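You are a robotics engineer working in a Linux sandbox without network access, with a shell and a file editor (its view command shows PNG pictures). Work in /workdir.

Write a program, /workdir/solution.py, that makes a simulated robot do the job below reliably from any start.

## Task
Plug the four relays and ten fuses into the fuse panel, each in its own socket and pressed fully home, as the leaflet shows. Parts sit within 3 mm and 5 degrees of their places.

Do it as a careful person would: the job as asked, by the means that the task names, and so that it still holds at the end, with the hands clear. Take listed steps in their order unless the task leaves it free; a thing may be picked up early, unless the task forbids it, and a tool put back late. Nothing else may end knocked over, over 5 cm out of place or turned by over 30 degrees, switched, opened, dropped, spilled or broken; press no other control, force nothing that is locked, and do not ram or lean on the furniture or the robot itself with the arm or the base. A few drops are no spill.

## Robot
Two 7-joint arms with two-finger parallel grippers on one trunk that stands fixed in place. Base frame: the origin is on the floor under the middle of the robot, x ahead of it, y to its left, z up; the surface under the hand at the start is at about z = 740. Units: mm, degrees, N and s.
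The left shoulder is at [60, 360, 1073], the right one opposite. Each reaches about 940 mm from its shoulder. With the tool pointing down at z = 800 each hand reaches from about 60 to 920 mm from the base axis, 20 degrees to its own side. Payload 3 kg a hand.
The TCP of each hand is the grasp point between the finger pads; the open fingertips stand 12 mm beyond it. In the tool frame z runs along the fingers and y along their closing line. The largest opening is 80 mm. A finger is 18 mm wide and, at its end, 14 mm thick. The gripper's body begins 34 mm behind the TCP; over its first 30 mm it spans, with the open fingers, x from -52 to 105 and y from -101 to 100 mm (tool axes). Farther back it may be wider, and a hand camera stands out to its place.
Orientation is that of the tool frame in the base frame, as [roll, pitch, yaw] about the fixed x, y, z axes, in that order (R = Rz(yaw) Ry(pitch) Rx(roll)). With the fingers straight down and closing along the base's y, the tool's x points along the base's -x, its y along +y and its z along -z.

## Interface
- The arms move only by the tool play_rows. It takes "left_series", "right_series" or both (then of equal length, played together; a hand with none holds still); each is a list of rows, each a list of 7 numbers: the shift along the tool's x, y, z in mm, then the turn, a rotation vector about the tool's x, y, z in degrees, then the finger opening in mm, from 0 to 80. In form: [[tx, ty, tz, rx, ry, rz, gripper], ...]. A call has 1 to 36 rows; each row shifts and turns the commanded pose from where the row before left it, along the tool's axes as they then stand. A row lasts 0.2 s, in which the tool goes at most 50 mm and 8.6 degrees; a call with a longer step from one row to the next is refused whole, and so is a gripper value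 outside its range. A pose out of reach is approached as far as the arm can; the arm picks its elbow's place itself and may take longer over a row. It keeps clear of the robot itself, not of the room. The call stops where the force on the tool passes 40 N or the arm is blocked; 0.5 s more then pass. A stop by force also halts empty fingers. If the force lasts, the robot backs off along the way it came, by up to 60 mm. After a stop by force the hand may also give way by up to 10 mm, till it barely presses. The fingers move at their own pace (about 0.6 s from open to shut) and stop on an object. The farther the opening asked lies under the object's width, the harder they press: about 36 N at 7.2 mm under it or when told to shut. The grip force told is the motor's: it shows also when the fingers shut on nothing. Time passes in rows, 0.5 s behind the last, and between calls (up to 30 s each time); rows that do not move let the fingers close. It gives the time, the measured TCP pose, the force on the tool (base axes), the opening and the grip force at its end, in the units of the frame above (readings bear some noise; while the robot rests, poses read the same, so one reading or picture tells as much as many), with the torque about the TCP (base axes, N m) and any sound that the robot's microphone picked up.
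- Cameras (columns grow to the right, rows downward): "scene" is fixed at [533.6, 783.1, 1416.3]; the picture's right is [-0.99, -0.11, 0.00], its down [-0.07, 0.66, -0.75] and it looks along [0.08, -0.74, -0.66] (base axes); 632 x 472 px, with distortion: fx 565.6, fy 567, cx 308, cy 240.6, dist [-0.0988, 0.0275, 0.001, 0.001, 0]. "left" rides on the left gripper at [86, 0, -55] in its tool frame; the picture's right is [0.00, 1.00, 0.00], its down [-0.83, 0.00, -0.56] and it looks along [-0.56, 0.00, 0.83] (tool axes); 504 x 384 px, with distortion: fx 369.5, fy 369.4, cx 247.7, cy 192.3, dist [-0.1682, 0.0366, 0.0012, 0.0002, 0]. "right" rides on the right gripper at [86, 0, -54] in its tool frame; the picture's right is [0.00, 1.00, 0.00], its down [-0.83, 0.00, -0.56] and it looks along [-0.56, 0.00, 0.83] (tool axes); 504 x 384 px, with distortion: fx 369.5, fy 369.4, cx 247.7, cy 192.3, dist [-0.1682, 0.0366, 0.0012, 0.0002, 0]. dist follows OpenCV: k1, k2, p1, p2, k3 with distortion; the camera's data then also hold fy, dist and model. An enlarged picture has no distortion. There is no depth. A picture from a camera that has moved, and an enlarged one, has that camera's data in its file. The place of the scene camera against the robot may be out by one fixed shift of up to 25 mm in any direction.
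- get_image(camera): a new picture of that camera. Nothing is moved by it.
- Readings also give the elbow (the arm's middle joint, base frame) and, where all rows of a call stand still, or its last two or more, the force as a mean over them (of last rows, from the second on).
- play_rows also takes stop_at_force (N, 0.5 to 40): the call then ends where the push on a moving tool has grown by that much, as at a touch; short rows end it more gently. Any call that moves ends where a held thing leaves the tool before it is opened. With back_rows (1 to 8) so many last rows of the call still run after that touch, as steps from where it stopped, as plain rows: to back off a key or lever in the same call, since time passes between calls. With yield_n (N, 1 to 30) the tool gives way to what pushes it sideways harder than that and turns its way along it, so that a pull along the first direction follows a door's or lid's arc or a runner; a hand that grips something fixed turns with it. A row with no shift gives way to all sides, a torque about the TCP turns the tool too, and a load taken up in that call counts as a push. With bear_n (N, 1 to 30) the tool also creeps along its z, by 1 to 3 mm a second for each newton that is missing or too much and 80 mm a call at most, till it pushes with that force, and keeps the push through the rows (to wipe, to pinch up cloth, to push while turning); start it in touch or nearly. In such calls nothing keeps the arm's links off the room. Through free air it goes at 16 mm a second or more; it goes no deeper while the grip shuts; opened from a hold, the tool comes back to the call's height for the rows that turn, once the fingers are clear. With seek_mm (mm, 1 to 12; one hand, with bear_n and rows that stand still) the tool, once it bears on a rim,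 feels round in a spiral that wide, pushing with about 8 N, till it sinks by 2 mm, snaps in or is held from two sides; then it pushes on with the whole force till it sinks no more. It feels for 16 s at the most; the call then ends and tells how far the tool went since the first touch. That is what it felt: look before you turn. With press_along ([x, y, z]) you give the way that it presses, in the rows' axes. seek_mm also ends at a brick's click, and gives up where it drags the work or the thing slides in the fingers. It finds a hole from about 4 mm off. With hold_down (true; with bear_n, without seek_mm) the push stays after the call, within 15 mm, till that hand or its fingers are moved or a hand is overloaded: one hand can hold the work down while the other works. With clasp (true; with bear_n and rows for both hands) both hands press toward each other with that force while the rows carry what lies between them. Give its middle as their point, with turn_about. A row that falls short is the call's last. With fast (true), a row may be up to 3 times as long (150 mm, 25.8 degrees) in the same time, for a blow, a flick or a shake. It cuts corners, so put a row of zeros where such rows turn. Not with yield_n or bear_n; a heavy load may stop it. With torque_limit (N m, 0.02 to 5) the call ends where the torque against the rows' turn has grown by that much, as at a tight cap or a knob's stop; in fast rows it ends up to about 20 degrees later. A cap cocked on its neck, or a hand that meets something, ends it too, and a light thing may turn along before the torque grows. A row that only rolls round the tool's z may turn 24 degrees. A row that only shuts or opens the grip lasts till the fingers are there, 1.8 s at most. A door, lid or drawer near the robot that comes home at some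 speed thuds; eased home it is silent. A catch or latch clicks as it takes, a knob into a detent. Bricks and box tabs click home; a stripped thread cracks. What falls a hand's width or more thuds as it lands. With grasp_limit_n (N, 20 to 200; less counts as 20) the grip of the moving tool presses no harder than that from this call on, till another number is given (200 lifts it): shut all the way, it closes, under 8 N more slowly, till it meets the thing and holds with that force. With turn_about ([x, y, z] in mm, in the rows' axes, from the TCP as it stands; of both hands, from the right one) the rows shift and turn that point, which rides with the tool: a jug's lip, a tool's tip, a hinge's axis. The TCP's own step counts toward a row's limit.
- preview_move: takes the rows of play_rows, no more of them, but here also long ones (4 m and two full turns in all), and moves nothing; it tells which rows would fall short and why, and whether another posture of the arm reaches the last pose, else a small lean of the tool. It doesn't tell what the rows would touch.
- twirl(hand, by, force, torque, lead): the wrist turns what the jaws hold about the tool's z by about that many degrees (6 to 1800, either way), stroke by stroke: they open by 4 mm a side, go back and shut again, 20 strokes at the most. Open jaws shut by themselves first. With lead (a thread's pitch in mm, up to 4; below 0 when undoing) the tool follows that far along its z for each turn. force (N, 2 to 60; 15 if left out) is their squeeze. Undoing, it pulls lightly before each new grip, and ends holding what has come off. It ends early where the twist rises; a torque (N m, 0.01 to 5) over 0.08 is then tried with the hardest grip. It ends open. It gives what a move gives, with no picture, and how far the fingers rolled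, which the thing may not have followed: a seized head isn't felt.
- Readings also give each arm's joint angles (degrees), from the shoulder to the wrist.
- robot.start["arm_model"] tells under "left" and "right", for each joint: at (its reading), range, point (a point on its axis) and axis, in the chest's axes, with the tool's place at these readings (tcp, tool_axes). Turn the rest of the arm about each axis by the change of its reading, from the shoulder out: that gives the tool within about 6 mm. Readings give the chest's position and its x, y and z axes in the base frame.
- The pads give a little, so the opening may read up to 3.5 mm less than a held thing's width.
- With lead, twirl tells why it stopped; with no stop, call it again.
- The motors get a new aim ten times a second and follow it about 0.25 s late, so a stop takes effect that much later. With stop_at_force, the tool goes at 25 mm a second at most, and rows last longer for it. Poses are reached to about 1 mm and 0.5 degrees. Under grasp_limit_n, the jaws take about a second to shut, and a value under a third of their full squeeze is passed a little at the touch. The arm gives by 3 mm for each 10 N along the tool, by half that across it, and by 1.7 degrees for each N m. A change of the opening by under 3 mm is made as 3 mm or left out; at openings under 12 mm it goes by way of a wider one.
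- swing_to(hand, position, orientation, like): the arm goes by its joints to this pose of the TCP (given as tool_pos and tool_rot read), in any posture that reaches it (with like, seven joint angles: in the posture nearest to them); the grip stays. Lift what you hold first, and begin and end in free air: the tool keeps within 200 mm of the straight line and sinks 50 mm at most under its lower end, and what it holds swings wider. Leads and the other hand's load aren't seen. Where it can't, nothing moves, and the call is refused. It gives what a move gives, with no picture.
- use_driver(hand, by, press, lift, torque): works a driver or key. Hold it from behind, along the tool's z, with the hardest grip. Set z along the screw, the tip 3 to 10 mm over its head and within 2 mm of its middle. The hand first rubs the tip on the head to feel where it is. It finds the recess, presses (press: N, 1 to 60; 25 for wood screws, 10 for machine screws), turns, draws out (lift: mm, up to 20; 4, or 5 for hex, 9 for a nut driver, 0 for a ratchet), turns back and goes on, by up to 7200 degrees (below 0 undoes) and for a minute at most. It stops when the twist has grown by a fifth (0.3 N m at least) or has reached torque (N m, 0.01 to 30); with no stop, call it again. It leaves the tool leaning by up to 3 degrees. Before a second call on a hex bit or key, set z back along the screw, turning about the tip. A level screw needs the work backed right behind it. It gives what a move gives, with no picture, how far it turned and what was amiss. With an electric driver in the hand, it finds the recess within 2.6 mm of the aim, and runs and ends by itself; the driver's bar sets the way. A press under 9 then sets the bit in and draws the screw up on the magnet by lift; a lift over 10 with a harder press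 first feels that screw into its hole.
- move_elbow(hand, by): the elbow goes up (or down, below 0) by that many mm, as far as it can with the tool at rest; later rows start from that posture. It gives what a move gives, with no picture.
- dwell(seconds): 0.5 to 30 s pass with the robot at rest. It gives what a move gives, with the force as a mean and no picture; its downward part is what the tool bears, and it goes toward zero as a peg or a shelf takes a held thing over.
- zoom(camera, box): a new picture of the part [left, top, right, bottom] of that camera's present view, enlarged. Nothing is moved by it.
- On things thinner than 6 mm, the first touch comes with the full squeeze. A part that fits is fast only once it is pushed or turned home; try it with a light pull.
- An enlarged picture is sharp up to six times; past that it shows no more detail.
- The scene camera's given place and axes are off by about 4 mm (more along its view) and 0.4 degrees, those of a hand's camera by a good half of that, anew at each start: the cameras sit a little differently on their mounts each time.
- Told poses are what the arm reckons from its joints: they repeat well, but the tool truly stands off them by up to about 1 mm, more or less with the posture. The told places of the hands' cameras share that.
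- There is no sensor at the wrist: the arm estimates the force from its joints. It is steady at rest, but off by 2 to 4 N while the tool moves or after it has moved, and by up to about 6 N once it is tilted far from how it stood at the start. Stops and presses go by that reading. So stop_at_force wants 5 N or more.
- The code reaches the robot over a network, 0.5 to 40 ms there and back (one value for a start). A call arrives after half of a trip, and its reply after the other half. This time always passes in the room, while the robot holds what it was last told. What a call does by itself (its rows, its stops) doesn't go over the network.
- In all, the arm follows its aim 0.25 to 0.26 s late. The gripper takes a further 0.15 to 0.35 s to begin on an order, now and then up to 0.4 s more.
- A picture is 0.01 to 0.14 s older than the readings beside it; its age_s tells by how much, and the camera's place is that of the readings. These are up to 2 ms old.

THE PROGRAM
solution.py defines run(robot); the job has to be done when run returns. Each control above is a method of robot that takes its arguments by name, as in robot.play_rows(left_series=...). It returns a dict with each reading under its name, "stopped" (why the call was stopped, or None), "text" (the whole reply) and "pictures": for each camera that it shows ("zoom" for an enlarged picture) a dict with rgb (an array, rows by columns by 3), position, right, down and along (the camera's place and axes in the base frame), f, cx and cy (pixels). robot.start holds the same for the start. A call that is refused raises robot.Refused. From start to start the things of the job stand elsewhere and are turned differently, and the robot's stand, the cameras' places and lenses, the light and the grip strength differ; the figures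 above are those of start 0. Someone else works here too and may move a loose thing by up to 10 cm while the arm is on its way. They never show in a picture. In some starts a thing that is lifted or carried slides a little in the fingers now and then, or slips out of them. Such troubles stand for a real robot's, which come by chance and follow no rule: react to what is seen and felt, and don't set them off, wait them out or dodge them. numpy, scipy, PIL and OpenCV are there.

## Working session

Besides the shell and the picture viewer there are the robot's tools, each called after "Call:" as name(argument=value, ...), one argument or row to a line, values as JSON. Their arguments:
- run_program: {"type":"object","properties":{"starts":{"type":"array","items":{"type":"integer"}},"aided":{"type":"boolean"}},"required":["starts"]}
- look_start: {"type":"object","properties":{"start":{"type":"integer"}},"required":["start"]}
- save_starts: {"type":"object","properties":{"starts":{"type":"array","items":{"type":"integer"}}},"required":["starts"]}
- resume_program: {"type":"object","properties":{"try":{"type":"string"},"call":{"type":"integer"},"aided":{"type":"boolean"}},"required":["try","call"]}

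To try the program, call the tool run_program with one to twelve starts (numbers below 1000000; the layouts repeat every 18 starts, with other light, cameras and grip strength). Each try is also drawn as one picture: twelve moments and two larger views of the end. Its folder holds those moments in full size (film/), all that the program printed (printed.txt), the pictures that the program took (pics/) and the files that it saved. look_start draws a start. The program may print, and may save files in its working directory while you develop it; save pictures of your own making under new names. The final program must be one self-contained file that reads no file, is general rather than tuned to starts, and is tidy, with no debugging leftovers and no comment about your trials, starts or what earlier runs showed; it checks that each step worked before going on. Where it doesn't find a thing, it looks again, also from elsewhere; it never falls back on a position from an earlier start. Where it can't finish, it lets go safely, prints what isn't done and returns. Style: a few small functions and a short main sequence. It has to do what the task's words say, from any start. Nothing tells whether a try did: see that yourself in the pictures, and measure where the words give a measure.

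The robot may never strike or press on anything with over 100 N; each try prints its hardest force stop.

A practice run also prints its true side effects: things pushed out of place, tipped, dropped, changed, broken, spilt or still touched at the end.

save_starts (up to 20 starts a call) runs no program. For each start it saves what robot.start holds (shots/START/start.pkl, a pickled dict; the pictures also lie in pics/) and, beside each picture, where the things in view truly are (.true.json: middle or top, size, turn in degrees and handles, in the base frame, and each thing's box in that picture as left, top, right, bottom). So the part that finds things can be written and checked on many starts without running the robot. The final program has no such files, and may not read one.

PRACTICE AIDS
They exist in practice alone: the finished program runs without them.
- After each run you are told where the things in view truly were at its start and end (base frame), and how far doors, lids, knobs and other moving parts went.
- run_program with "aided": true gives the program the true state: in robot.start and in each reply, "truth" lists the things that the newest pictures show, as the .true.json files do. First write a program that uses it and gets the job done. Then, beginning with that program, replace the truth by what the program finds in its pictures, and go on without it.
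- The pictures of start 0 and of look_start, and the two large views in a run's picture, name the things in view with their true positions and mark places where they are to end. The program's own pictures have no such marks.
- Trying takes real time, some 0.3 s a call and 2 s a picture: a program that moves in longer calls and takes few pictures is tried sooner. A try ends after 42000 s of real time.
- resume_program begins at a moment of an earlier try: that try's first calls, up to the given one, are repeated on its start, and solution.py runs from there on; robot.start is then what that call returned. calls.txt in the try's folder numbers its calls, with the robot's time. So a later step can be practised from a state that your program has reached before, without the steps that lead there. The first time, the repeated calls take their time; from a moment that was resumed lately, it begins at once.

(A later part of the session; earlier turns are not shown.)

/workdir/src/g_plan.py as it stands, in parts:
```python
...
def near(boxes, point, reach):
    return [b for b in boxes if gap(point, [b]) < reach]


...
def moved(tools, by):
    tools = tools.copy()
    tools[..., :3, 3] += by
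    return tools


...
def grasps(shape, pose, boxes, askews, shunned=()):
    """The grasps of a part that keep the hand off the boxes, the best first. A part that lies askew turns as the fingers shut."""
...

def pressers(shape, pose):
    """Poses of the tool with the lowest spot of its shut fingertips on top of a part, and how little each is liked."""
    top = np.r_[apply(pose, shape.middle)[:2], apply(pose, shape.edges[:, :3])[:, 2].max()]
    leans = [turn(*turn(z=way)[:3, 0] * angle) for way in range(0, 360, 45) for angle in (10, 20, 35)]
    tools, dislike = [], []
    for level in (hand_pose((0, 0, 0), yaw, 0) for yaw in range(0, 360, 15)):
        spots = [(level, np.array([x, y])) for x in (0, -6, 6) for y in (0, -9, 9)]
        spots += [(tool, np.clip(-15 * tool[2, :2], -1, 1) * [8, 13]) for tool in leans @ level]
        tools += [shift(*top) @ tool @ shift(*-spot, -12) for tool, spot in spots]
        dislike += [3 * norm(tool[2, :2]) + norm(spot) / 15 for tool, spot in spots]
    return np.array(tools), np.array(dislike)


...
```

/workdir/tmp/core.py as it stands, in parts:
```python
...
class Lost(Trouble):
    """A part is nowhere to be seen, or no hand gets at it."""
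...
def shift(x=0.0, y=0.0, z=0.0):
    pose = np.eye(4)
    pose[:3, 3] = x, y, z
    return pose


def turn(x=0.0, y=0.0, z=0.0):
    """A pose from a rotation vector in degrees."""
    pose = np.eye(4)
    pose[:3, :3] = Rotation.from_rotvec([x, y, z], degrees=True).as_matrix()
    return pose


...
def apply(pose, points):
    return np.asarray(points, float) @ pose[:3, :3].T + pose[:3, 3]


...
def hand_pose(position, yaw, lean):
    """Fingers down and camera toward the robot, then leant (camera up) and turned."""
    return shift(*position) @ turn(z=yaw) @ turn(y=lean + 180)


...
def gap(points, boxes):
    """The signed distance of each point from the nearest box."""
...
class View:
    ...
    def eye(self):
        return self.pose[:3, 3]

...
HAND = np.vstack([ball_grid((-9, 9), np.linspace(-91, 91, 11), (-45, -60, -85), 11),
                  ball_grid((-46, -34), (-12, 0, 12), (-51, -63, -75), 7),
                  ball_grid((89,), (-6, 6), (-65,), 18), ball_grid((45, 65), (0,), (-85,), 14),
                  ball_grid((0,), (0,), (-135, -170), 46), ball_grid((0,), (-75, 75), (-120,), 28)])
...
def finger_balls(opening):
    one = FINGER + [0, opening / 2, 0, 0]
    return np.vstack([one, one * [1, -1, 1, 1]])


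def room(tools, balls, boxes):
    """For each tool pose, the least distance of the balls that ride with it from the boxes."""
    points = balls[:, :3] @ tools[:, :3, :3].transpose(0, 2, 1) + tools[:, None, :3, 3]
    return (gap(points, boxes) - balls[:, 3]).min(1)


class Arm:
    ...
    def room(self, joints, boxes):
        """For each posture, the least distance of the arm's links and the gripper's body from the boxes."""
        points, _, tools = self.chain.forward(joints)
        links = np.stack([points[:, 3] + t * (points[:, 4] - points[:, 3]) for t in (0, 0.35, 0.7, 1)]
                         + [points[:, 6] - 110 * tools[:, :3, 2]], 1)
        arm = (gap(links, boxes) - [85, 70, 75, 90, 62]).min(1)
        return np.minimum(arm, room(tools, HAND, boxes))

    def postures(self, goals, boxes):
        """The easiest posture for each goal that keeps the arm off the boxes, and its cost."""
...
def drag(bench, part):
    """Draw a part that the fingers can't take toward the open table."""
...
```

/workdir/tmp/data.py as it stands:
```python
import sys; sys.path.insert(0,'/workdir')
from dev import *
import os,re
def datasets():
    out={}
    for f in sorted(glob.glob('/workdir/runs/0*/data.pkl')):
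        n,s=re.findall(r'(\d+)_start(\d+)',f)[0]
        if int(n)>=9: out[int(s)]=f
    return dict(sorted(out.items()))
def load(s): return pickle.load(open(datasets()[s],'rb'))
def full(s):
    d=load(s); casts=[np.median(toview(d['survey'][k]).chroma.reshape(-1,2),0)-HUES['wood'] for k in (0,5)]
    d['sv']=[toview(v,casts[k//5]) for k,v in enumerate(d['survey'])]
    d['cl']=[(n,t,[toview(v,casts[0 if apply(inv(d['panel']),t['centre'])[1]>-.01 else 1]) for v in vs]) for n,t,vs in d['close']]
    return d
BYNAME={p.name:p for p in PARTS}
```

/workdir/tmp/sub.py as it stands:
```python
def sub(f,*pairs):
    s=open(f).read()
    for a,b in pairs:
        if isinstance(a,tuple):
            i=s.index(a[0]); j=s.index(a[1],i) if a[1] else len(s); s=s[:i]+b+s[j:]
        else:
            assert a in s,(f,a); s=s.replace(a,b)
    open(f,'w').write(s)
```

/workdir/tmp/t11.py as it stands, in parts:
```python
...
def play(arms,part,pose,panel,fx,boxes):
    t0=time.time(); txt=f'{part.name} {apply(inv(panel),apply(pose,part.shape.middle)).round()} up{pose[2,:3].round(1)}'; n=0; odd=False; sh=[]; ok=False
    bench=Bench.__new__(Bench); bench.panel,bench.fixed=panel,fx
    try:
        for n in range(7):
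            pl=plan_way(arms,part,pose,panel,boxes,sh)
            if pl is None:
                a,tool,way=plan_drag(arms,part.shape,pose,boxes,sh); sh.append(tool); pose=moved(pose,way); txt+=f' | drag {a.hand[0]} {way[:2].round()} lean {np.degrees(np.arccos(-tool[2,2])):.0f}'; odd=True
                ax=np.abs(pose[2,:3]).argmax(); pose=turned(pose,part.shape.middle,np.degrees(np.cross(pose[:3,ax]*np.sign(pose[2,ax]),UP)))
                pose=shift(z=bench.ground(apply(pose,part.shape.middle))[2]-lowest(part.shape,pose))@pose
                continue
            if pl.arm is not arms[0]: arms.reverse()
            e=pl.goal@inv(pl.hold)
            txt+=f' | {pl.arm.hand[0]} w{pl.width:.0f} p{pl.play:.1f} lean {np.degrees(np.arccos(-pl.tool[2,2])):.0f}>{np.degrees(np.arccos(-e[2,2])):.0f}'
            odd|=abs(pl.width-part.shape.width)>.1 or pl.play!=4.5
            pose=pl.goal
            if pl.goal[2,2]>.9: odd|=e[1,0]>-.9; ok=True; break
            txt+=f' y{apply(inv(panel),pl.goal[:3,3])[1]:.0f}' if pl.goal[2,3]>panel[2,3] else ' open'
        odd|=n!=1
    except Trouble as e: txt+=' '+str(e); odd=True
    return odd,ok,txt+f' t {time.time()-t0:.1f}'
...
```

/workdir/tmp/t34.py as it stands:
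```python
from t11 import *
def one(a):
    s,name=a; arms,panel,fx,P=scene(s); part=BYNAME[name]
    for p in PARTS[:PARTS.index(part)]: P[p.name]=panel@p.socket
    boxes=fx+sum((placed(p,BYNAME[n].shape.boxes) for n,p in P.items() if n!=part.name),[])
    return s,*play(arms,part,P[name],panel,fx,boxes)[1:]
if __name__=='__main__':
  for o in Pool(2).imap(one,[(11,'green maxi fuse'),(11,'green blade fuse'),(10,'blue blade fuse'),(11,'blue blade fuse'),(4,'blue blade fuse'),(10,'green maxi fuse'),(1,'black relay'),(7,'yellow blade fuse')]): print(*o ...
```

```bash
cd /workdir && export OMP_NUM_THREADS=1 OPENBLAS_NUM_THREADS=1; python - <<'E'
import sys; sys.path.insert(0,'tmp')
from sub import sub
sub('src/g_plan.py',
(('def pressers(',None),'''def pressers(arm, top, opening, boxes):
    """The poses that the arm can reach with one fingertip on a point, and how little each is liked."""
    leans = [np.eye(4)] + [turn(*turn(z=way)[:3, 0] * angle) for way in range(0, 360, 45) for angle in (6, 12, 20, 35)]
    tools, dislike = [], []
    for lean, yaw, side in itertools.product(leans, range(0, 360, 15), (-1, 1)):
        tool = shift(*top) @ lean @ hand_pose((0, 0, 0), yaw, 0)
        low = np.clip(-15 * tool[2, :2], -1, 1) * [8, 6]
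        for spot in [low] if low.any() else itertools.product((0, -6, 6), (0, -7, 4)):
            tools.append(tool @ shift(-spot[0], -spot[1] - side * (opening / 2 + 7), -12))
            dislike.append(3 * norm(tool[2, :2]) + norm(spot) / 15)
    tools = np.array(tools)
    stretch = norm(tools[:, :3, 3] - 220 * tools[:, :3, 2] - arm.chain.points[1], axis=1)
    blocked = room(tools, np.vstack([HAND, finger_balls(opening)]), near(boxes, top, 200)) < 1.5
    dislike = np.where(blocked, np.inf, dislike + np.maximum(stretch - 780, 0) / 8)
    best = np.argsort(dislike)[:120]
    dislike = dislike[best] + arm.postures(tools[best], boxes)[1] / 2
    return tools[best][np.isfinite(dislike)], dislike[np.isfinite(dislike)]


def plan_drag(arms, shape, pose, boxes, shunned):
    """How to draw a part to where it has room, with a fingertip on top of it: the arm, its opening, its pose, and the way."""
    middle, points = apply(pose, shape.middle), apply(pose, shape.edges[:, :3])
    arm, nearby = min(arms, key=lambda arm: norm(middle - arm.chain.points[1])), near(boxes, middle, 250)
    standing = [b for b in nearby if b.pose[2, 3] + np.abs(b.pose[2, :3]) @ b.half > points[:, 2].min() + 2]
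    ways = np.array([turn(z=angle)[:3, 0] * far for angle in range(0, 360, 15) for far in (40, 80)])
    scrape = gap(points[::5] + np.linspace(0.1, 1, 10)[:, None, None, None] * ways[:, None], standing).min((0, 2))
    costs = (np.maximum(min(gap(points[::5], standing).min(), 2) - scrape, 0) - np.minimum(gap(middle + ways, standing), 60) / 20
             + np.maximum(norm(middle + ways - arm.chain.points[1], axis=1) - 800, 0) / 10
             + sum(3.0 * (norm((middle + ways - tool[:3, 3])[:, :2], axis=1) < 25) for tool in shunned))
    drags = []
    for opening in (0, 80):
        tools, dislike = pressers(arm, np.r_[middle[:2], points[:, 2].max()], opening, boxes)
        balls, found = np.vstack([HAND, finger_balls(opening)]), 0
        for cost, way in sorted(zip(costs, ways), key=lambda pair: pair[0]):
            free = np.min([room(moved(tools, way * t), balls, nearby) for t in np.linspace(0, 1, 5)], 0)
            totals = dislike + np.where(free > 1, 3 / np.maximum(free, 1), np.inf) + opening / 80
            if np.isfinite(totals).any():
                after, found = grasps(shape, moved(pose, way), boxes, (0,)), found + 1
                drags.append((cost + totals.min() + min(after.costs[0] if after else 4, 4), opening, tools[totals.argmin()], way))
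            if found == 4:
                break
    if not drags:
        raise Lost("no hand gets at it")
    return arm, *min(drags, key=lambda drag: drag[0])[1:]
'''))
sub('tmp/t11.py',("a,tool,way=plan_drag","a,op,tool,way=plan_drag"),("drag {a.hand[0]} ","drag {a.hand[0]}{op} "))
E
cd tmp; time python t34.py
```

```text
11 True green maxi fuse [ 92.  26. -42.] up[ 0.1  1.  -0.2] | drag l80 [ 0. 40.] lean 20 | drag l80 [ 0. 80.] lean 12 | l w29 p4.5 lean 0>0 y-56 | l w29 p4.5 lean 80>10 t 32.4
11 True green blade fuse [ 88. -78. -45.] up[ 0.   1.  -0.3] | drag r80 [ -0. -80.] lean 12 | r w19 p4.5 lean 10>10 y-56 | r w19 p4.5 lean 80>10 t 14.9
10 True blue blade fuse [-88. -39. -42.] up[-0.4  0.  -0.9] | r w5 p4.5 lean 1>39 open | r w5 p4.5 lean 10>20 open | r w19 p4.5 lean 20>70 y-84 | r w19 p4.5 lean 80>10 t 10.5
11 True blue blade fuse [ 125. -141.  -47.] up[-0.  1. -0.] | drag r0 [-40. -69.] lean 20 | r w19 p4.5 lean 0>0 y-84 | r w19 p4.5 lean 80>10 t 14.8
4 True blue blade fuse [ 77. -81. -41.] up[ 0.  1. -0.] | drag r0 [ 21. -77.] lean 6 | r w19 p4.5 lean 0>0 y-84 | r w19 p4.5 lean 80>10 t 16.8
10 True green maxi fuse [ 79. -45. -40.] up[ 0.  1. -0.] | drag r0 [ -0. -40.] lean 0 | r w29 p4.5 lean 0>0 y-56 | r w29 p4.5 lean 80>10 t 21.1
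1 True black relay [230. 289. -36.] up[ 0. -1. -0.] | drag l0 [-80.   0.] lean 20 | l w28 p4.5 lean 0>0 y-56 | r w28 p4.5 lean 80>10 t 16.9
7 True yellow blade fuse [110. -88. -40.] up[-1. -0.  0.] | r w5 p6.1 lean 10>10 open | r w19 p4.5 lean 20>70 y-70 | r w19 p4.5 lean 80>10 t 19.3
real	1m21.790s
user	2m21.211s
sys	0m0.984s
```

```bash
cd /workdir; ls src tmp | head -100; wc -l src/*.py; cat build.sh
```

```text
src:
a_geo.py
b_things.py
c_see.py
d_locate.py
f_arm.py
g_plan.py
h_bench.py
i_find.py
j_job.py
x_aided.py
x_cal.py
x_collect.py
x_comp.py
x_full.py
x_stick.py

tmp:
ba.py
ba8.pkl
core.py
data.py
ik.py
loc2.pkl
m_left0.png
m_left1.png
m_right0.png
m_right1.png
m_scene0.png
m_scene1.png
mont.py
notes.py
o2.py
o27.txt
o3.py
ortho.py
poses.pkl
s0.png
s1.png
s10.png
s11.png
s12.png
s13.png
s14.png
s15.png
s16.png
s17.png
s18.png
s19.png
s2.png
s3.png
s4.png
s5.png
s6.png
s7.png
s8.png
s9.png
src_022
sub.py
t1.py
t10.py
t11.py
t12.py
t13.py
t14.py
t15.py
t16.py
t17.py
t18.py
t2.py
t20.py
t21.py
t22.py
t23.py
t24.py
t25.py
t26.py
t27.py
t28.py
t29.py
t3.py
t30.py
t31.py
t32.py
t33.py
t34.py
t4.py
t5.py
t6.py
t7.py
t8.py
t9.py
truths.pkl
v.png
v2.png
  142 src/a_geo.py
  114 src/b_things.py
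  255 src/c_see.py
   99 src/d_locate.py
  192 src/f_arm.py
  205 src/g_plan.py
   55 src/h_bench.py
  213 src/i_find.py
  248 src/j_job.py
   66 src/x_aided.py
   29 src/x_cal.py
   60 src/x_collect.py
   24 src/x_comp.py
   35 src/x_full.py
   20 src/x_stick.py
 1757 total
#!/bin/sh
cd /workdir; cat src/[a-w]_*.py src/x_$1.py > solution.py; python -m pyflakes solution.py 2>/dev/null || python -c "import ast;ast.parse(open('solution.py').read())"
```

```bash
cd /workdir; cat src/a_geo.py src/b_things.py src/c_see.py
```

```text
import copy
import itertools
from collections import namedtuple
from contextlib import suppress

import cv2
import numpy as np
from numpy.linalg import inv, norm
from scipy.ndimage import gaussian_filter1d
from scipy.optimize import least_squares
from scipy.spatial.transform import Rotation


class Trouble(Exception):
    """A step did not work; the caller recovers and tries again."""


class Lost(Trouble):
    """A part is nowhere to be seen, or no hand gets at it."""


# ---------------------------------------------------------------- poses and boxes

UP = np.array([0.0, 0.0, 1.0])


def shift(x=0.0, y=0.0, z=0.0):
    pose = np.eye(4)
    pose[:3, 3] = x, y, z
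    return pose


def turn(x=0.0, y=0.0, z=0.0):
    """A pose from a rotation vector in degrees."""
    pose = np.eye(4)
    pose[:3, :3] = Rotation.from_rotvec([x, y, z], degrees=True).as_matrix()
    return pose


def twist(six):
    return shift(*six[:3]) @ turn(*six[3:6])


def untwist(pose):
    return np.r_[pose[:3, 3], Rotation.from_matrix(pose[:3, :3]).as_rotvec(degrees=True)]


def apply(pose, points):
    return np.asarray(points, float) @ pose[:3, :3].T + pose[:3, 3]


def unit(vectors):
    return vectors / (norm(vectors, axis=-1, keepdims=True) + 1e-9)


def hand_pose(position, yaw, lean):
    """Fingers down and camera toward the robot, then leant (camera up) and turned."""
    return shift(*position) @ turn(z=yaw) @ turn(y=lean + 180)


Box = namedtuple("Box", "pose half")


def box(x, y, z):
    """A box from its three (low, high) ranges."""
    low, high = np.array([x, y, z], float).T
    return Box(shift(*(low + high) / 2), (high - low) / 2)


def placed(pose, boxes):
    return [Box(pose @ b.pose, b.half) for b in boxes]


def gap(points, boxes):
    """The signed distance of each point from the nearest box."""
    least = np.full(points.shape[:-1], 1e3)
    for b in boxes:
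        out = np.abs((points - b.pose[:3, 3]) @ b.pose[:3, :3]) - b.half
        least = np.minimum(least, norm(np.maximum(out, 0), axis=-1) + np.minimum(out.max(-1), 0))
    return least


def hidden(points, eye, boxes):
    """Which points have a box between them and the eye."""
    found = np.zeros(points.shape[:-1], bool)
    for b in boxes:
        start = (points - b.pose[:3, 3]) @ b.pose[:3, :3]
        way = (eye - points) @ b.pose[:3, :3] + 1e-9
        one, two = (-b.half - start) / way, (b.half - start) / way
        enter, leave = np.minimum(one, two).max(-1), np.maximum(one, two).min(-1)
        found |= (enter < leave) & (leave > 0) & (enter < 1)
    return found


class Chain:
    """The kinematics of one arm, for many postures at once."""

    def __init__(self, start, hand):
        model, chest = start["arm_model"][hand], np.array(start["chest position"])
        self.at, self.axes = np.array(model["at"]), unit(np.array(model["axis"]))
        self.low, self.high = np.array(model["range"]).T
        self.points = np.array(model["point"]) + chest
        self.tool = shift(*(np.array(model["tcp"]) + chest))
        self.tool[:3, :3] = Rotation.from_matrix(np.array(model["tool_axes"]).T).as_matrix()
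        self.crosses = np.cross(np.eye(3), self.axes[:, None])

    def forward(self, joints):
        """The joints' points and axes, and the tool's pose."""
        angles = np.radians(joints - self.at)[..., None, None]
        turns = np.eye(3) + np.sin(angles) * self.crosses + (1 - np.cos(angles)) * (self.crosses @ self.crosses)
        steps = np.tile(np.eye(4), (len(joints), 7, 1, 1))
        steps[..., :3, :3] = turns
        steps[..., :3, 3] = self.points - (turns @ self.points[..., None])[..., 0]
        for k in range(1, 7):
            steps[:, k] = steps[:, k - 1] @ steps[:, k]
        points = (steps[..., :3, :3] @ self.points[..., None])[..., 0] + steps[..., :3, 3]
        return points, (steps[..., :3, :3] @ self.axes[..., None])[..., 0], steps[:, 6] @ self.tool

    def strain(self, joints):
        """Per joint: a cost that rises near its limits, and the slope of that cost."""
        room = np.stack([joints - self.low, self.high - joints])
        near = np.exp(-room / 12)
        off = (joints - [0, 0, 0, 100, 0, 70, 0]) / [150, 120, 90, 200, 120, 400, 600]
        slope = (near[1] - near[0]) / 3 + 2 * off / [150, 120, 90, 200, 120, 400, 600]
        return 4 * near.sum(0) + off ** 2, slope

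    def solve(self, goals, seeds, rounds=45):
        """Postures that put the tool at the goals, and their cost (inf where there is none)."""
        joints = np.array(seeds, float)
        for left in range(rounds, -1, -1):
            points, axes, tools = self.forward(joints)
            askew = Rotation.from_matrix(goals[:, :3, :3] @ tools[:, :3, :3].transpose(0, 2, 1)).as_rotvec()
            error = np.hstack([(goals[:, :3, 3] - tools[:, :3, 3]) / 300, askew])
            if left == 0:
                break
            rates = np.concatenate([np.cross(axes, tools[:, None, :3, 3] - points) / 300, axes], 2)
            back = rates @ inv(rates.transpose(0, 2, 1) @ rates + 1e-3 * np.eye(6))
            ease = -np.clip(10 * self.strain(joints)[1], -0.3, 0.3) * (left > 6)
            step = ease + (back @ (error - (ease[:, None] @ rates)[:, 0])[..., None])[..., 0]
            step /= np.maximum(1, np.abs(step).max(1, keepdims=True) / 0.5)
            joints = np.clip(joints + np.degrees(step), self.low + 3, self.high - 3)
        return joints, np.where(norm(error, axis=1) < 2e-3, self.strain(joints)[0].sum(1), np.inf)


# ---------------------------------------------------------------- the things of the job
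# Panel frame: origin in the middle of its top, x toward the relay row, z up.
# Part frame: origin under the body, x across the pins, z from the pins to the head,
# so that a part which is home has the pose of its socket.

PANEL_HEIGHT = 50.0
PANEL_EDGE = -60.0
HOUSING = [box((-60, 60), (-115, 115), (-44, 0)), box((-63.5, 63.5), (-118.5, 118.5), (-44, -3))]
PLATE = [box((-80, 80), (-145, 145), (-50, -44))]
BOLTS = [box((x - 7, x + 7), (y - 7, y + 7), (-44, -38.5)) for x in (-68, 68) for y in (-134, 134)]
TABLE = [box((-385, 440), (-690, 2000), (-250, -50))]
WALLS = [box((-2000, 2000), (-1000, -735), (-800, 2000)), box((435, 1000), (-2000, 2000), (-800, 2000))]
CABLE_LINE = np.array([(60, 0, -26), (97, -1, -28), (113, -9, -32), (125, -28, -36), (130, -92, -40)], float)
LEAFLET = [Box(shift(69, 0, 131) @ turn(y=26.8), np.array([4.0, 218, 150])), box((0, 193), (-218, 218), (0, 4))]
HOLDERS = [box((-60, 60), (-80, 80), (0, 18)), box((-60, 60), (-60, 60), (0, 18))]


def tube(line, radius):
    pieces = []
    for a, b in zip(line, line[1:]):
        pose = shift(*(a + b) / 2)
        across = unit(np.cross(UP, b - a))
        pose[:3, :3] = np.c_[unit(b - a), across, np.cross(unit(b - a), across)]
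        pieces.append(Box(pose, np.array([norm(b - a) / 2 + 1, radius, radius])))
    return pieces


CABLE = tube(CABLE_LINE[:2], 10.5) + tube(CABLE_LINE[1:], 9.5)


def edge_samples(b, rounding, spacing, trim):
    """Rows of: a point of a box's edge, the normals of its two faces, and its rounding."""
    rows, half = [], b.half - rounding
    for along, one, two in ((0, 1, 2), (1, 2, 0), (2, 0, 1)):
        reach = b.half[along] - trim
        steps = np.linspace(-reach, reach, int(2 * reach / spacing) + 2) if reach > 0.3 else []
        for s1, s2, step in itertools.product((-1, 1), (-1, 1), steps):
            n1, n2 = s1 * np.eye(3)[one], s2 * np.eye(3)[two]
            rows.append(np.r_[b.pose[:3, 3] + (n1 + n2) * half + step * np.eye(3)[along], n1, n2, rounding])
    return np.array(rows)


class Shape:
    """A kind of part: the boxes of its body and pins, and sample points along their edges."""

    def __init__(self, body, pins, rounding, spacing, turns):
        self.body, self.pins, self.turns = body, pins, turns
        self.boxes = body + pins
        self.width, self.thickness = 2 * np.max([b.half for b in body], 0)[:2]
        self.height, self.pin = body[-1].pose[2, 3] + body[-1].half[2], 2 * pins[0].half[2]
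        self.middle = np.array([0, 0, self.height / 2])
        self.radius = norm([self.width, self.thickness, self.height + self.pin]) / 2
        plastic = np.vstack([edge_samples(b, rounding, spacing, rounding + 0.5) for b in body])
        metal = np.vstack([edge_samples(b, 0, spacing * 0.6, 1.3) for b in pins])
        metal = metal[metal[:, 2] < -0.5]
        self.edges, self.rim = np.vstack([plastic, metal]), 2 * (self.width + self.height) / spacing
        self.metal = np.arange(len(self.edges)) >= len(plastic)


def pin(x, y, wide, thick, long):
    return box((x - wide / 2, x + wide / 2), (y - thick / 2, y + thick / 2), (-long, 0))


def fuse(width, thickness, height, pitch, blade, spacing):
    w, t, neck = width / 2, thickness / 2, height - 2.3
    body = [box((0.4 - w, w - 0.4), (0.27 - t, t - 0.27), (0, neck)), box((-w, w), (-t, t), (neck, height))]
    return Shape(body, [pin(x, 0, *blade) for x in (-pitch / 2, pitch / 2)], 0.3, spacing, (0, 180))


RELAY = Shape([box((-13.95, 13.95), (-13.95, 13.95), (0, 24.9))],
              [pin(8, 0, 0.8, 6.4, 11), pin(-8, 0, 6.4, 0.8, 11), pin(0, 8.4, 6.4, 0.8, 11), pin(0, -8.4, 6.4, 0.8, 11)],
              1.15, 2.2, (0,))
MAXI = fuse(28.9, 8.7, 21.45, 16.5, (8.1, 0.8, 12.5), 2.0)
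BLADE = fuse(18.9, 5.3, 12.4, 9.3, (5.3, 0.65, 6.8), 1.3)


class Part:
    def __init__(self, colour, kind, shape, socket):
        self.name, self.colour, self.shape, self.socket = f"{colour} {kind}", colour, shape, socket


def row(kind, shape, colours, x, y, pitch):
    return [Part(colour, kind, shape, shift(x, y - k * pitch)) for k, colour in enumerate(colours.split())]


# The leaflet's steps 2, 3 and 4, each from left to right.
STEPS = [row("relay", RELAY, "black green grey yellow", 34, 78, 52),
         row("maxi fuse", MAXI, "blue orange green red", -24, 92, 26),
         row("blade fuse", BLADE, "yellow red green brown blue purple", -24, -18, 16.5)]
PARTS = sum(STEPS, [])


def socket_frames():
    """Points along the white frames printed round the sockets, and the lines' directions."""
    points, ways = [], []
    for part, side in itertools.product(PARTS, (-1, 1)):
        x, y = part.shape.width / 2 + 1.8, part.shape.thickness / 2 + 1.8
        along_x = [(t, side * y, 0) for t in np.linspace(2 - x, x - 2, 9)]
        along_y = [(side * x, t, 0) for t in np.linspace(2 - y, y - 2, int(y / 2) + 2)]
        points += list(apply(part.socket, along_x + along_y))
        ways += [(1, 0, 0)] * len(along_x) + [(0, 1, 0)] * len(along_y)
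    return np.array(points), np.array(ways, float)


PRINT, PRINT_WAYS = socket_frames()


def finger_boxes(opening):
    """The fingers as the hand's camera sees them, in the tool frame."""
    w = opening / 2
    return [box((-x, x), sorted((s * (w + a), s * (w + b))), z) for s in (-1, 1)
            for x, a, b, z in ((9.5, -0.5, 15, (-7, 12.5)), (11.5, 6, 29, (-40, -6)))]


# ---------------------------------------------------------------- pictures and model fitting

# Hues as log(red / green) and log(green / blue); greys as ranges of log brightness against the table's wood.
HUES = {"wood": (0.12, 0.19), "green": (-0.78, 0.62), "yellow": (0.15, 1.25), "blue": (-0.62, -0.56),
        "orange": (0.59, 1.05), "red": (1.2, 0.14), "brown": (0.43, 0.42), "purple": (0.46, -0.69)}
DEPTHS = {"wood": (0.9, 1.1), "brown": (0.75, 1.3), "orange": (0.75, 1.6)}
GREYS = {"black": (-3, -0.15), "grey": (-0.65, 0.45), "metal": (-0.55, 3), "white": (-0.3, 3), "plain": (-3, 0.45)}


class View:
    """An undistorted picture of a hand's camera, with the poses of camera and tool."""

    def __init__(self, picture, arm):
        self.rgb, self.f = picture["rgb"], picture["f"]
        self.centre = np.array([picture["cx"], picture["cy"]]) - 0.5
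        self.tool, self.pose = arm.pose, arm.pose @ arm.lens
        self.fingers = placed(self.tool, finger_boxes(arm.width))
        self.tone = np.log(cv2.GaussianBlur(self.rgb.astype(np.float32), (0, 0), 0.8) + 25)
        logs = np.log(cv2.GaussianBlur(self.rgb.astype(np.float32), (0, 0), 0.7) + 12)
        self.chroma, light = -np.diff(logs, axis=2) - np.float32(arm.cast), logs.mean(2)
        wood = likeness(self, "wood") > 0.5
        self.light = light - (np.median(light[wood]) if wood.mean() > 0.05 else 5.2)

    @property
    def eye(self):
        return self.pose[:3, 3]

    def nudged(self, pixels):
        other = copy.copy(self)
        other.centre = self.centre + pixels
        return other

    def project(self, points):
        local = (points - self.eye) @ self.pose[:3, :3]
        return self.centre + self.f * local[..., :2] / np.maximum(local[..., 2:], 1)

    def on_level(self, pixels, z):
        """Where the pixels' rays meet a level plane."""
        rays = ((pixels - self.centre) / self.f) @ self.pose[:3, :2].T + self.pose[:3, 2]
        return self.eye + rays * ((z - self.eye[2]) / np.minimum(rays[..., 2:], -1e-3))

    def scale(self, point):
        """Pixels for a millimetre at that point."""
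        return self.f / max((point - self.eye) @ self.pose[:3, 2], 1)

    def inside(self, pixels, margin=3):
        return ((pixels > margin) & (pixels < np.array(self.rgb.shape[1::-1]) - 1 - margin)).all(-1)

    def sees(self, points, blockers):
        return self.inside(self.project(points)) & ~hidden(points, self.eye, blockers + self.fingers)

    def normals(self, points, ways):
        along = unit(self.project(points + 0.1 * ways) - self.project(points))
        return along[:, ::-1] * [-1, 1]


def likeness(view, colour):
    """For each pixel, from 0 to 1, how much it looks like that colour; "blank" is where there is no print."""
    if colour == "blank":
        lines = cv2.morphologyEx(view.light, cv2.MORPH_TOPHAT, np.ones((7, 7)))
        return np.clip(1.5 - cv2.dilate(lines, np.ones((5, 5))) / 0.15, 0, 1)
    if colour in HUES:
        hue = np.float32(HUES[colour])
        depth = np.clip(view.chroma @ hue / (hue @ hue), *DEPTHS.get(colour, (0.45, 1.6)))[..., None]
        return np.exp(-(norm(view.chroma - depth * hue, axis=2) / (0.07 + 0.16 * norm(hue) * depth[..., 0])) ** 4)
    plain = np.clip(2.2 - 13 * (view.chroma @ unit(np.float32(HUES["wood"]))), 0, 1) * (norm(view.chroma, axis=2) < 0.3)
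    low, high = GREYS[colour]
    return plain * np.clip(np.minimum(view.light - low, high - view.light) / 0.2 + 0.5, 0, 1)


def camera_pose(picture):
    pose = shift(*picture["position"])
    pose[:3, :3] = Rotation.from_matrix(np.c_[picture["right"], picture["down"], picture["along"]]).as_matrix()
    return pose


def sample(image, pixels):
    pixels = np.ascontiguousarray(pixels, np.float32)
    return cv2.remap(image, pixels, None, cv2.INTER_LINEAR, borderMode=cv2.BORDER_REPLICATE)


Match = namedtuple("Match", "view points normals pixels weights")


def match_lines(view, points, normals, reach, ridge):
    """Search across model lines for the picture's bright lines (ridge) or edges."""
    pixels, count = view.project(points), int(max(reach, 2) * 2) + 5
    steps = np.arange(-count, count + 1) * 0.5
    profile = sample(view.tone, pixels[:, None] + steps[:, None] * normals[:, None])
    if ridge:
        line = gaussian_filter1d(profile.mean(2), max(1.0, 0.5 * view.scale(points.mean(0))), axis=1)
        strength = line - np.percentile(line, 20, axis=1, keepdims=True)
    else:
        profile = np.exp(profile)
        strength = 4 * norm(gaussian_filter1d(profile / profile.mean(1, keepdims=True), 1.0, axis=1, order=1), axis=2)
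    peaks = (strength[:, 1:-1] >= strength[:, :-2]) & (strength[:, 1:-1] > strength[:, 2:])
    appeal = peaks * np.sqrt(np.abs(strength[:, 1:-1])) * np.exp(-0.7 * (steps[1:-1] / max(reach, 2)) ** 2)
    rows, best = np.arange(len(points)), appeal.argmax(1) + 1
    before, top, after = (strength[rows, best + k] for k in (-1, 0, 1))
    found = steps[best] + np.clip(0.25 * (after - before) / (2 * top - before - after + 1e-6), -0.25, 0.25)
    weights = np.clip((top - 0.04) / 0.12, 0, 1) * peaks.any(1)
    return Match(view, points, normals, pixels + found[:, None] * normals, weights)


def misses(match):
    """How many pixels each matched model point lies off its line in the picture."""
    return ((match.pixels - match.view.project(match.points)) * match.normals).sum(1)


def best_step(matches, pivot, slack, gone, tolerance):
    """The twist about the pivot, and each view's nudge, that fit the matches best; slack bounds gone plus step."""
    rows, errors, weights = [], [], []
    for k, m in enumerate(matches):
        if m:
            pull = np.stack([((m.view.project(m.points + 0.01 * e) - m.view.project(m.points)) * m.normals).sum(1)
                             for e in np.eye(3)], 1) / 0.01
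            nudge = np.kron(np.eye(len(matches))[k], m.normals * m.view.scale(pivot))
            grain = max(tolerance * m.view.scale(pivot), 0.4)
            rows.append(np.hstack([pull, np.radians(np.cross(m.points - pivot, pull)), nudge]) / grain)
            errors.append(misses(m) / grain)
            weights.append(m.weights)
    rows, errors, weights = np.vstack(rows), np.concatenate(errors), np.concatenate(weights)
    step, stiffness = np.zeros(len(slack)), 1 / np.square(slack)
    for _ in range(5):
        weighted = rows.T * weights / (1 + (errors - rows @ step) ** 2)
        step = np.linalg.solve(weighted @ rows + np.diag(stiffness), weighted @ errors - stiffness * gone)
    return step


def fit(matcher, views, guess, pivot, reaches, slack):
    """Draw a pose to the views' lines over ever shorter reaches (mm). Several views may disagree a little."""
    slack = np.r_[slack, np.full(2 * len(views), 0.7 if len(views) > 1 else 1e-3)]
    pose, gone = guess, np.zeros(len(slack))
    for reach in reaches + reaches[-1:]:
        here = apply(pose, pivot)
        matches = [matcher(view.nudged(by * view.scale(here)), pose, reach) for view, by in zip(views, gone[6:].reshape(-1, 2))]
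        if not any(matches):
            break
        step = best_step(matches, here, slack, gone, reach / 4)
        pose, gone = shift(*here) @ twist(step) @ shift(*-here) @ pose, gone + step
    return pose, [m for m in matches if m]


def agreement(matches, tolerance):
    """The share of the visible model points that have a line of the picture within so many mm."""
    hits = [m.weights * (np.abs(misses(m)) < max(1, tolerance * m.view.scale(m.points.mean(0)))) for m in matches]
    return np.concatenate(hits).mean() if hits else 0.0


def outline(shape, pose, view, blockers):
    """A part's visible edge points, their normals in the picture, and which are on its contour."""
    points = apply(pose, shape.edges[:, :3])
    one, two = shape.edges[:, 3:6] @ pose[:3, :3].T, shape.edges[:, 6:9] @ pose[:3, :3].T
    rays, ways = view.eye - points, np.cross(one, two)
    faces = ((one * rays).sum(1) > 0).astype(int) + ((two * rays).sum(1) > 0)
    out = unit(np.cross(ways, rays))
    out *= np.sign((out * (one + two)).sum(1))[:, None]
    points = points + shape.edges[:, 9:] * np.where(faces[:, None] == 1, out, unit(one + two))
    keep = (faces == 1) | (faces == 2) & ~shape.metal
    keep[keep] = view.sees(points[keep], blockers)
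    keep[keep] = ~hidden((points + (0.15 + shape.edges[:, 9:] / 2) * unit(one + two))[keep], view.eye, placed(pose, shape.boxes))
    normals = view.normals(points[keep], ways[keep])
    normals *= np.sign(((view.project(points + out) - view.project(points))[keep] * normals).sum(1) + 1e-9)[:, None]
    return points[keep], normals, (faces == 1)[keep], shape.metal[keep]


def fit_part(shape, views, guess, blockers, slack, reaches=(3, 3, 2, 2, 1.5, 1, 0.7, 0.5), pivot=None):
    """A part's pose by its contour, and the share of the contour that the views confirm."""
    def matcher(view, pose, reach):
        points, normals, contour, _ = outline(shape, pose, view, blockers)
        if contour.sum() >= 6:
            return match_lines(view, points[contour], normals[contour], reach * view.scale(pose[:3, 3]), False)

    pose, matches = fit(matcher, views, guess, shape.middle if pivot is None else pivot, reaches, slack)
    return pose, agreement(matches, 0.4)


def fit_panel(view, guess, blockers, slack=(3, 3, 3, 0.3, 0.3, 1), reaches=(2, 2, 1.5, 1, 0.8)):
    """The panel's pose by its print, and how many of the print's points the view confirms."""
    def matcher(view, pose, reach):
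        points = apply(pose, PRINT)
        seen = view.sees(points + 0.5 * UP, blockers)
        if seen.sum() >= 12:
            normals = view.normals(points[seen], PRINT_WAYS[seen] @ pose[:3, :3].T)
            return match_lines(view, points[seen], normals, reach * view.scale(points[seen].mean(0)), True)

    pose, matches = fit(matcher, [view], guess, apply(inv(guess), view.on_level(view.centre, guess[2, 3])), reaches, slack)
    return pose, agreement(matches, 0.5), sum(len(m.points) for m in matches)


def level_grid(centre, reach, step):
    """A square of points on the centre's level, indexed by x and y."""
    steps = np.arange(-reach, reach + step / 2, step)
    return centre + np.stack(np.meshgrid(steps, steps, [0.0], indexing="ij"), -1)[:, :, 0]


def best_places(image, grid, pattern, yaws, count):
    """The poses at which a pattern fits best on an image of the grid, with their scores."""
    size, places = len(pattern), []
    image = np.pad(image.astype(np.float32), size // 2)
    for yaw in yaws:
        turned = cv2.warpAffine(pattern.astype(np.float32), cv2.getRotationMatrix2D((size // 2,) * 2, yaw, 1), (size, size))
        score = cv2.matchTemplate(image, turned, cv2.TM_CCORR) / pattern[pattern > 0].sum()
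        peaks = np.argwhere((score == cv2.dilate(score, np.ones((7, 7)))) & (score >= 0.6 * score.max()))
        places += [(score[i, j], shift(*grid[i, j]) @ turn(z=yaw)) for i, j in peaks[:200]]
    return sorted(places, key=lambda place: -place[0])[:count]


def find_panel(view, z):
    """The panel's pose by its print, and how well that fits."""
    grid = level_grid(view.on_level(view.centre, z), 260, 1)
    grey = cv2.GaussianBlur(view.tone.mean(2), (0, 0), 0.3 * view.scale(grid[260, 260]))
    flat = sample(grey, view.project(grid))
    lines = np.minimum(cv2.morphologyEx(flat, cv2.MORPH_TOPHAT, np.ones((4, 4))), 0.15) * view.inside(view.project(grid))
    pattern = np.zeros((241, 241))
    pattern[tuple(np.round(PRINT[:, :2] + 120).astype(int).T)] = 1
    pattern = cv2.GaussianBlur(pattern, (0, 0), 1.3) - cv2.GaussianBlur(pattern, (0, 0), 3)
    tries = []
    for _, guess in best_places(lines, grid, pattern, np.arange(-30, 31, 2.0), 8):
        pose, share, count = fit_panel(view, guess, [], (9, 9, 9, 0.3, 0.3, 5), (3, 3, 2, 2, 1.5, 1))
        tries.append((pose, share * min(1, count / (0.7 * len(PRINT)))))
    return max(tries, key=lambda found: found[1])


def find_fingers(view, opening):
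    """Where the camera sees the point between its own fingers, by the seams of their dark tips (camera frame)."""
    seam = np.array([(8.55, opening / 2 + 9.55, z) for z in np.linspace(-3, 6, 10)]
                    + [(x, opening / 2 + 7.7, -6.1) for x in np.linspace(-5.5, 5.5, 10)])
    seam, best = np.vstack([seam, seam * [1, -1, 1]]), np.zeros(3)
    for step in (1.0, 0.4, 0.1):
        offsets = best + step * np.array(list(itertools.product(range(-8, 9), repeat=3)))
        contrast = sum(np.sign(out) * sample(view.tone.mean(2), view.project(apply(
            view.tool, seam + offsets[:, None] + out * np.sign(seam * [0, 1, 0])))) for out in (-1, -0.4, 0.4, 1))
        best = offsets[contrast.sum(1).argmax()]
    return apply(inv(view.pose) @ view.tool, best)


def calibrate(views, panel, fingers, lens):
    """The camera's true pose on the tool and the panel's pose, from the fingers and a panel of known height."""
    fits = [(view, *find_panel(view, panel[2, 3])) for view in views]
    seen = [(view.tool, inv(view.pose) @ fit_panel(view, pose, [], (4, 4, 4, 1.5, 1.5, 1), (1.5, 1, 0.8, 0.6))[0])
            for view, pose, quality in fits if quality > 0.6]
    if len(seen) < 2:
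        raise Trouble("the panel's print is not clear")

    def residuals(guess):
        camera, pose = lens @ twist(guess[:6]), panel @ twist(guess[6:])
        errors = [untwist(inv(pose) @ tool @ camera @ local) / [0.5, 0.5, 0.5, 0.1, 0.1, 0.1] for tool, local in seen]
        return np.concatenate(errors + [apply(camera, fingers) / 0.15,
                                        guess / [3, 3, 4, 0.3, 0.3, 0.3, 20, 20, 0.3, 0.02, 0.02, 5]])

    best = least_squares(residuals, np.zeros(12), loss="soft_l1").x
    return lens @ twist(best[:6]), panel @ twist(best[6:])
```

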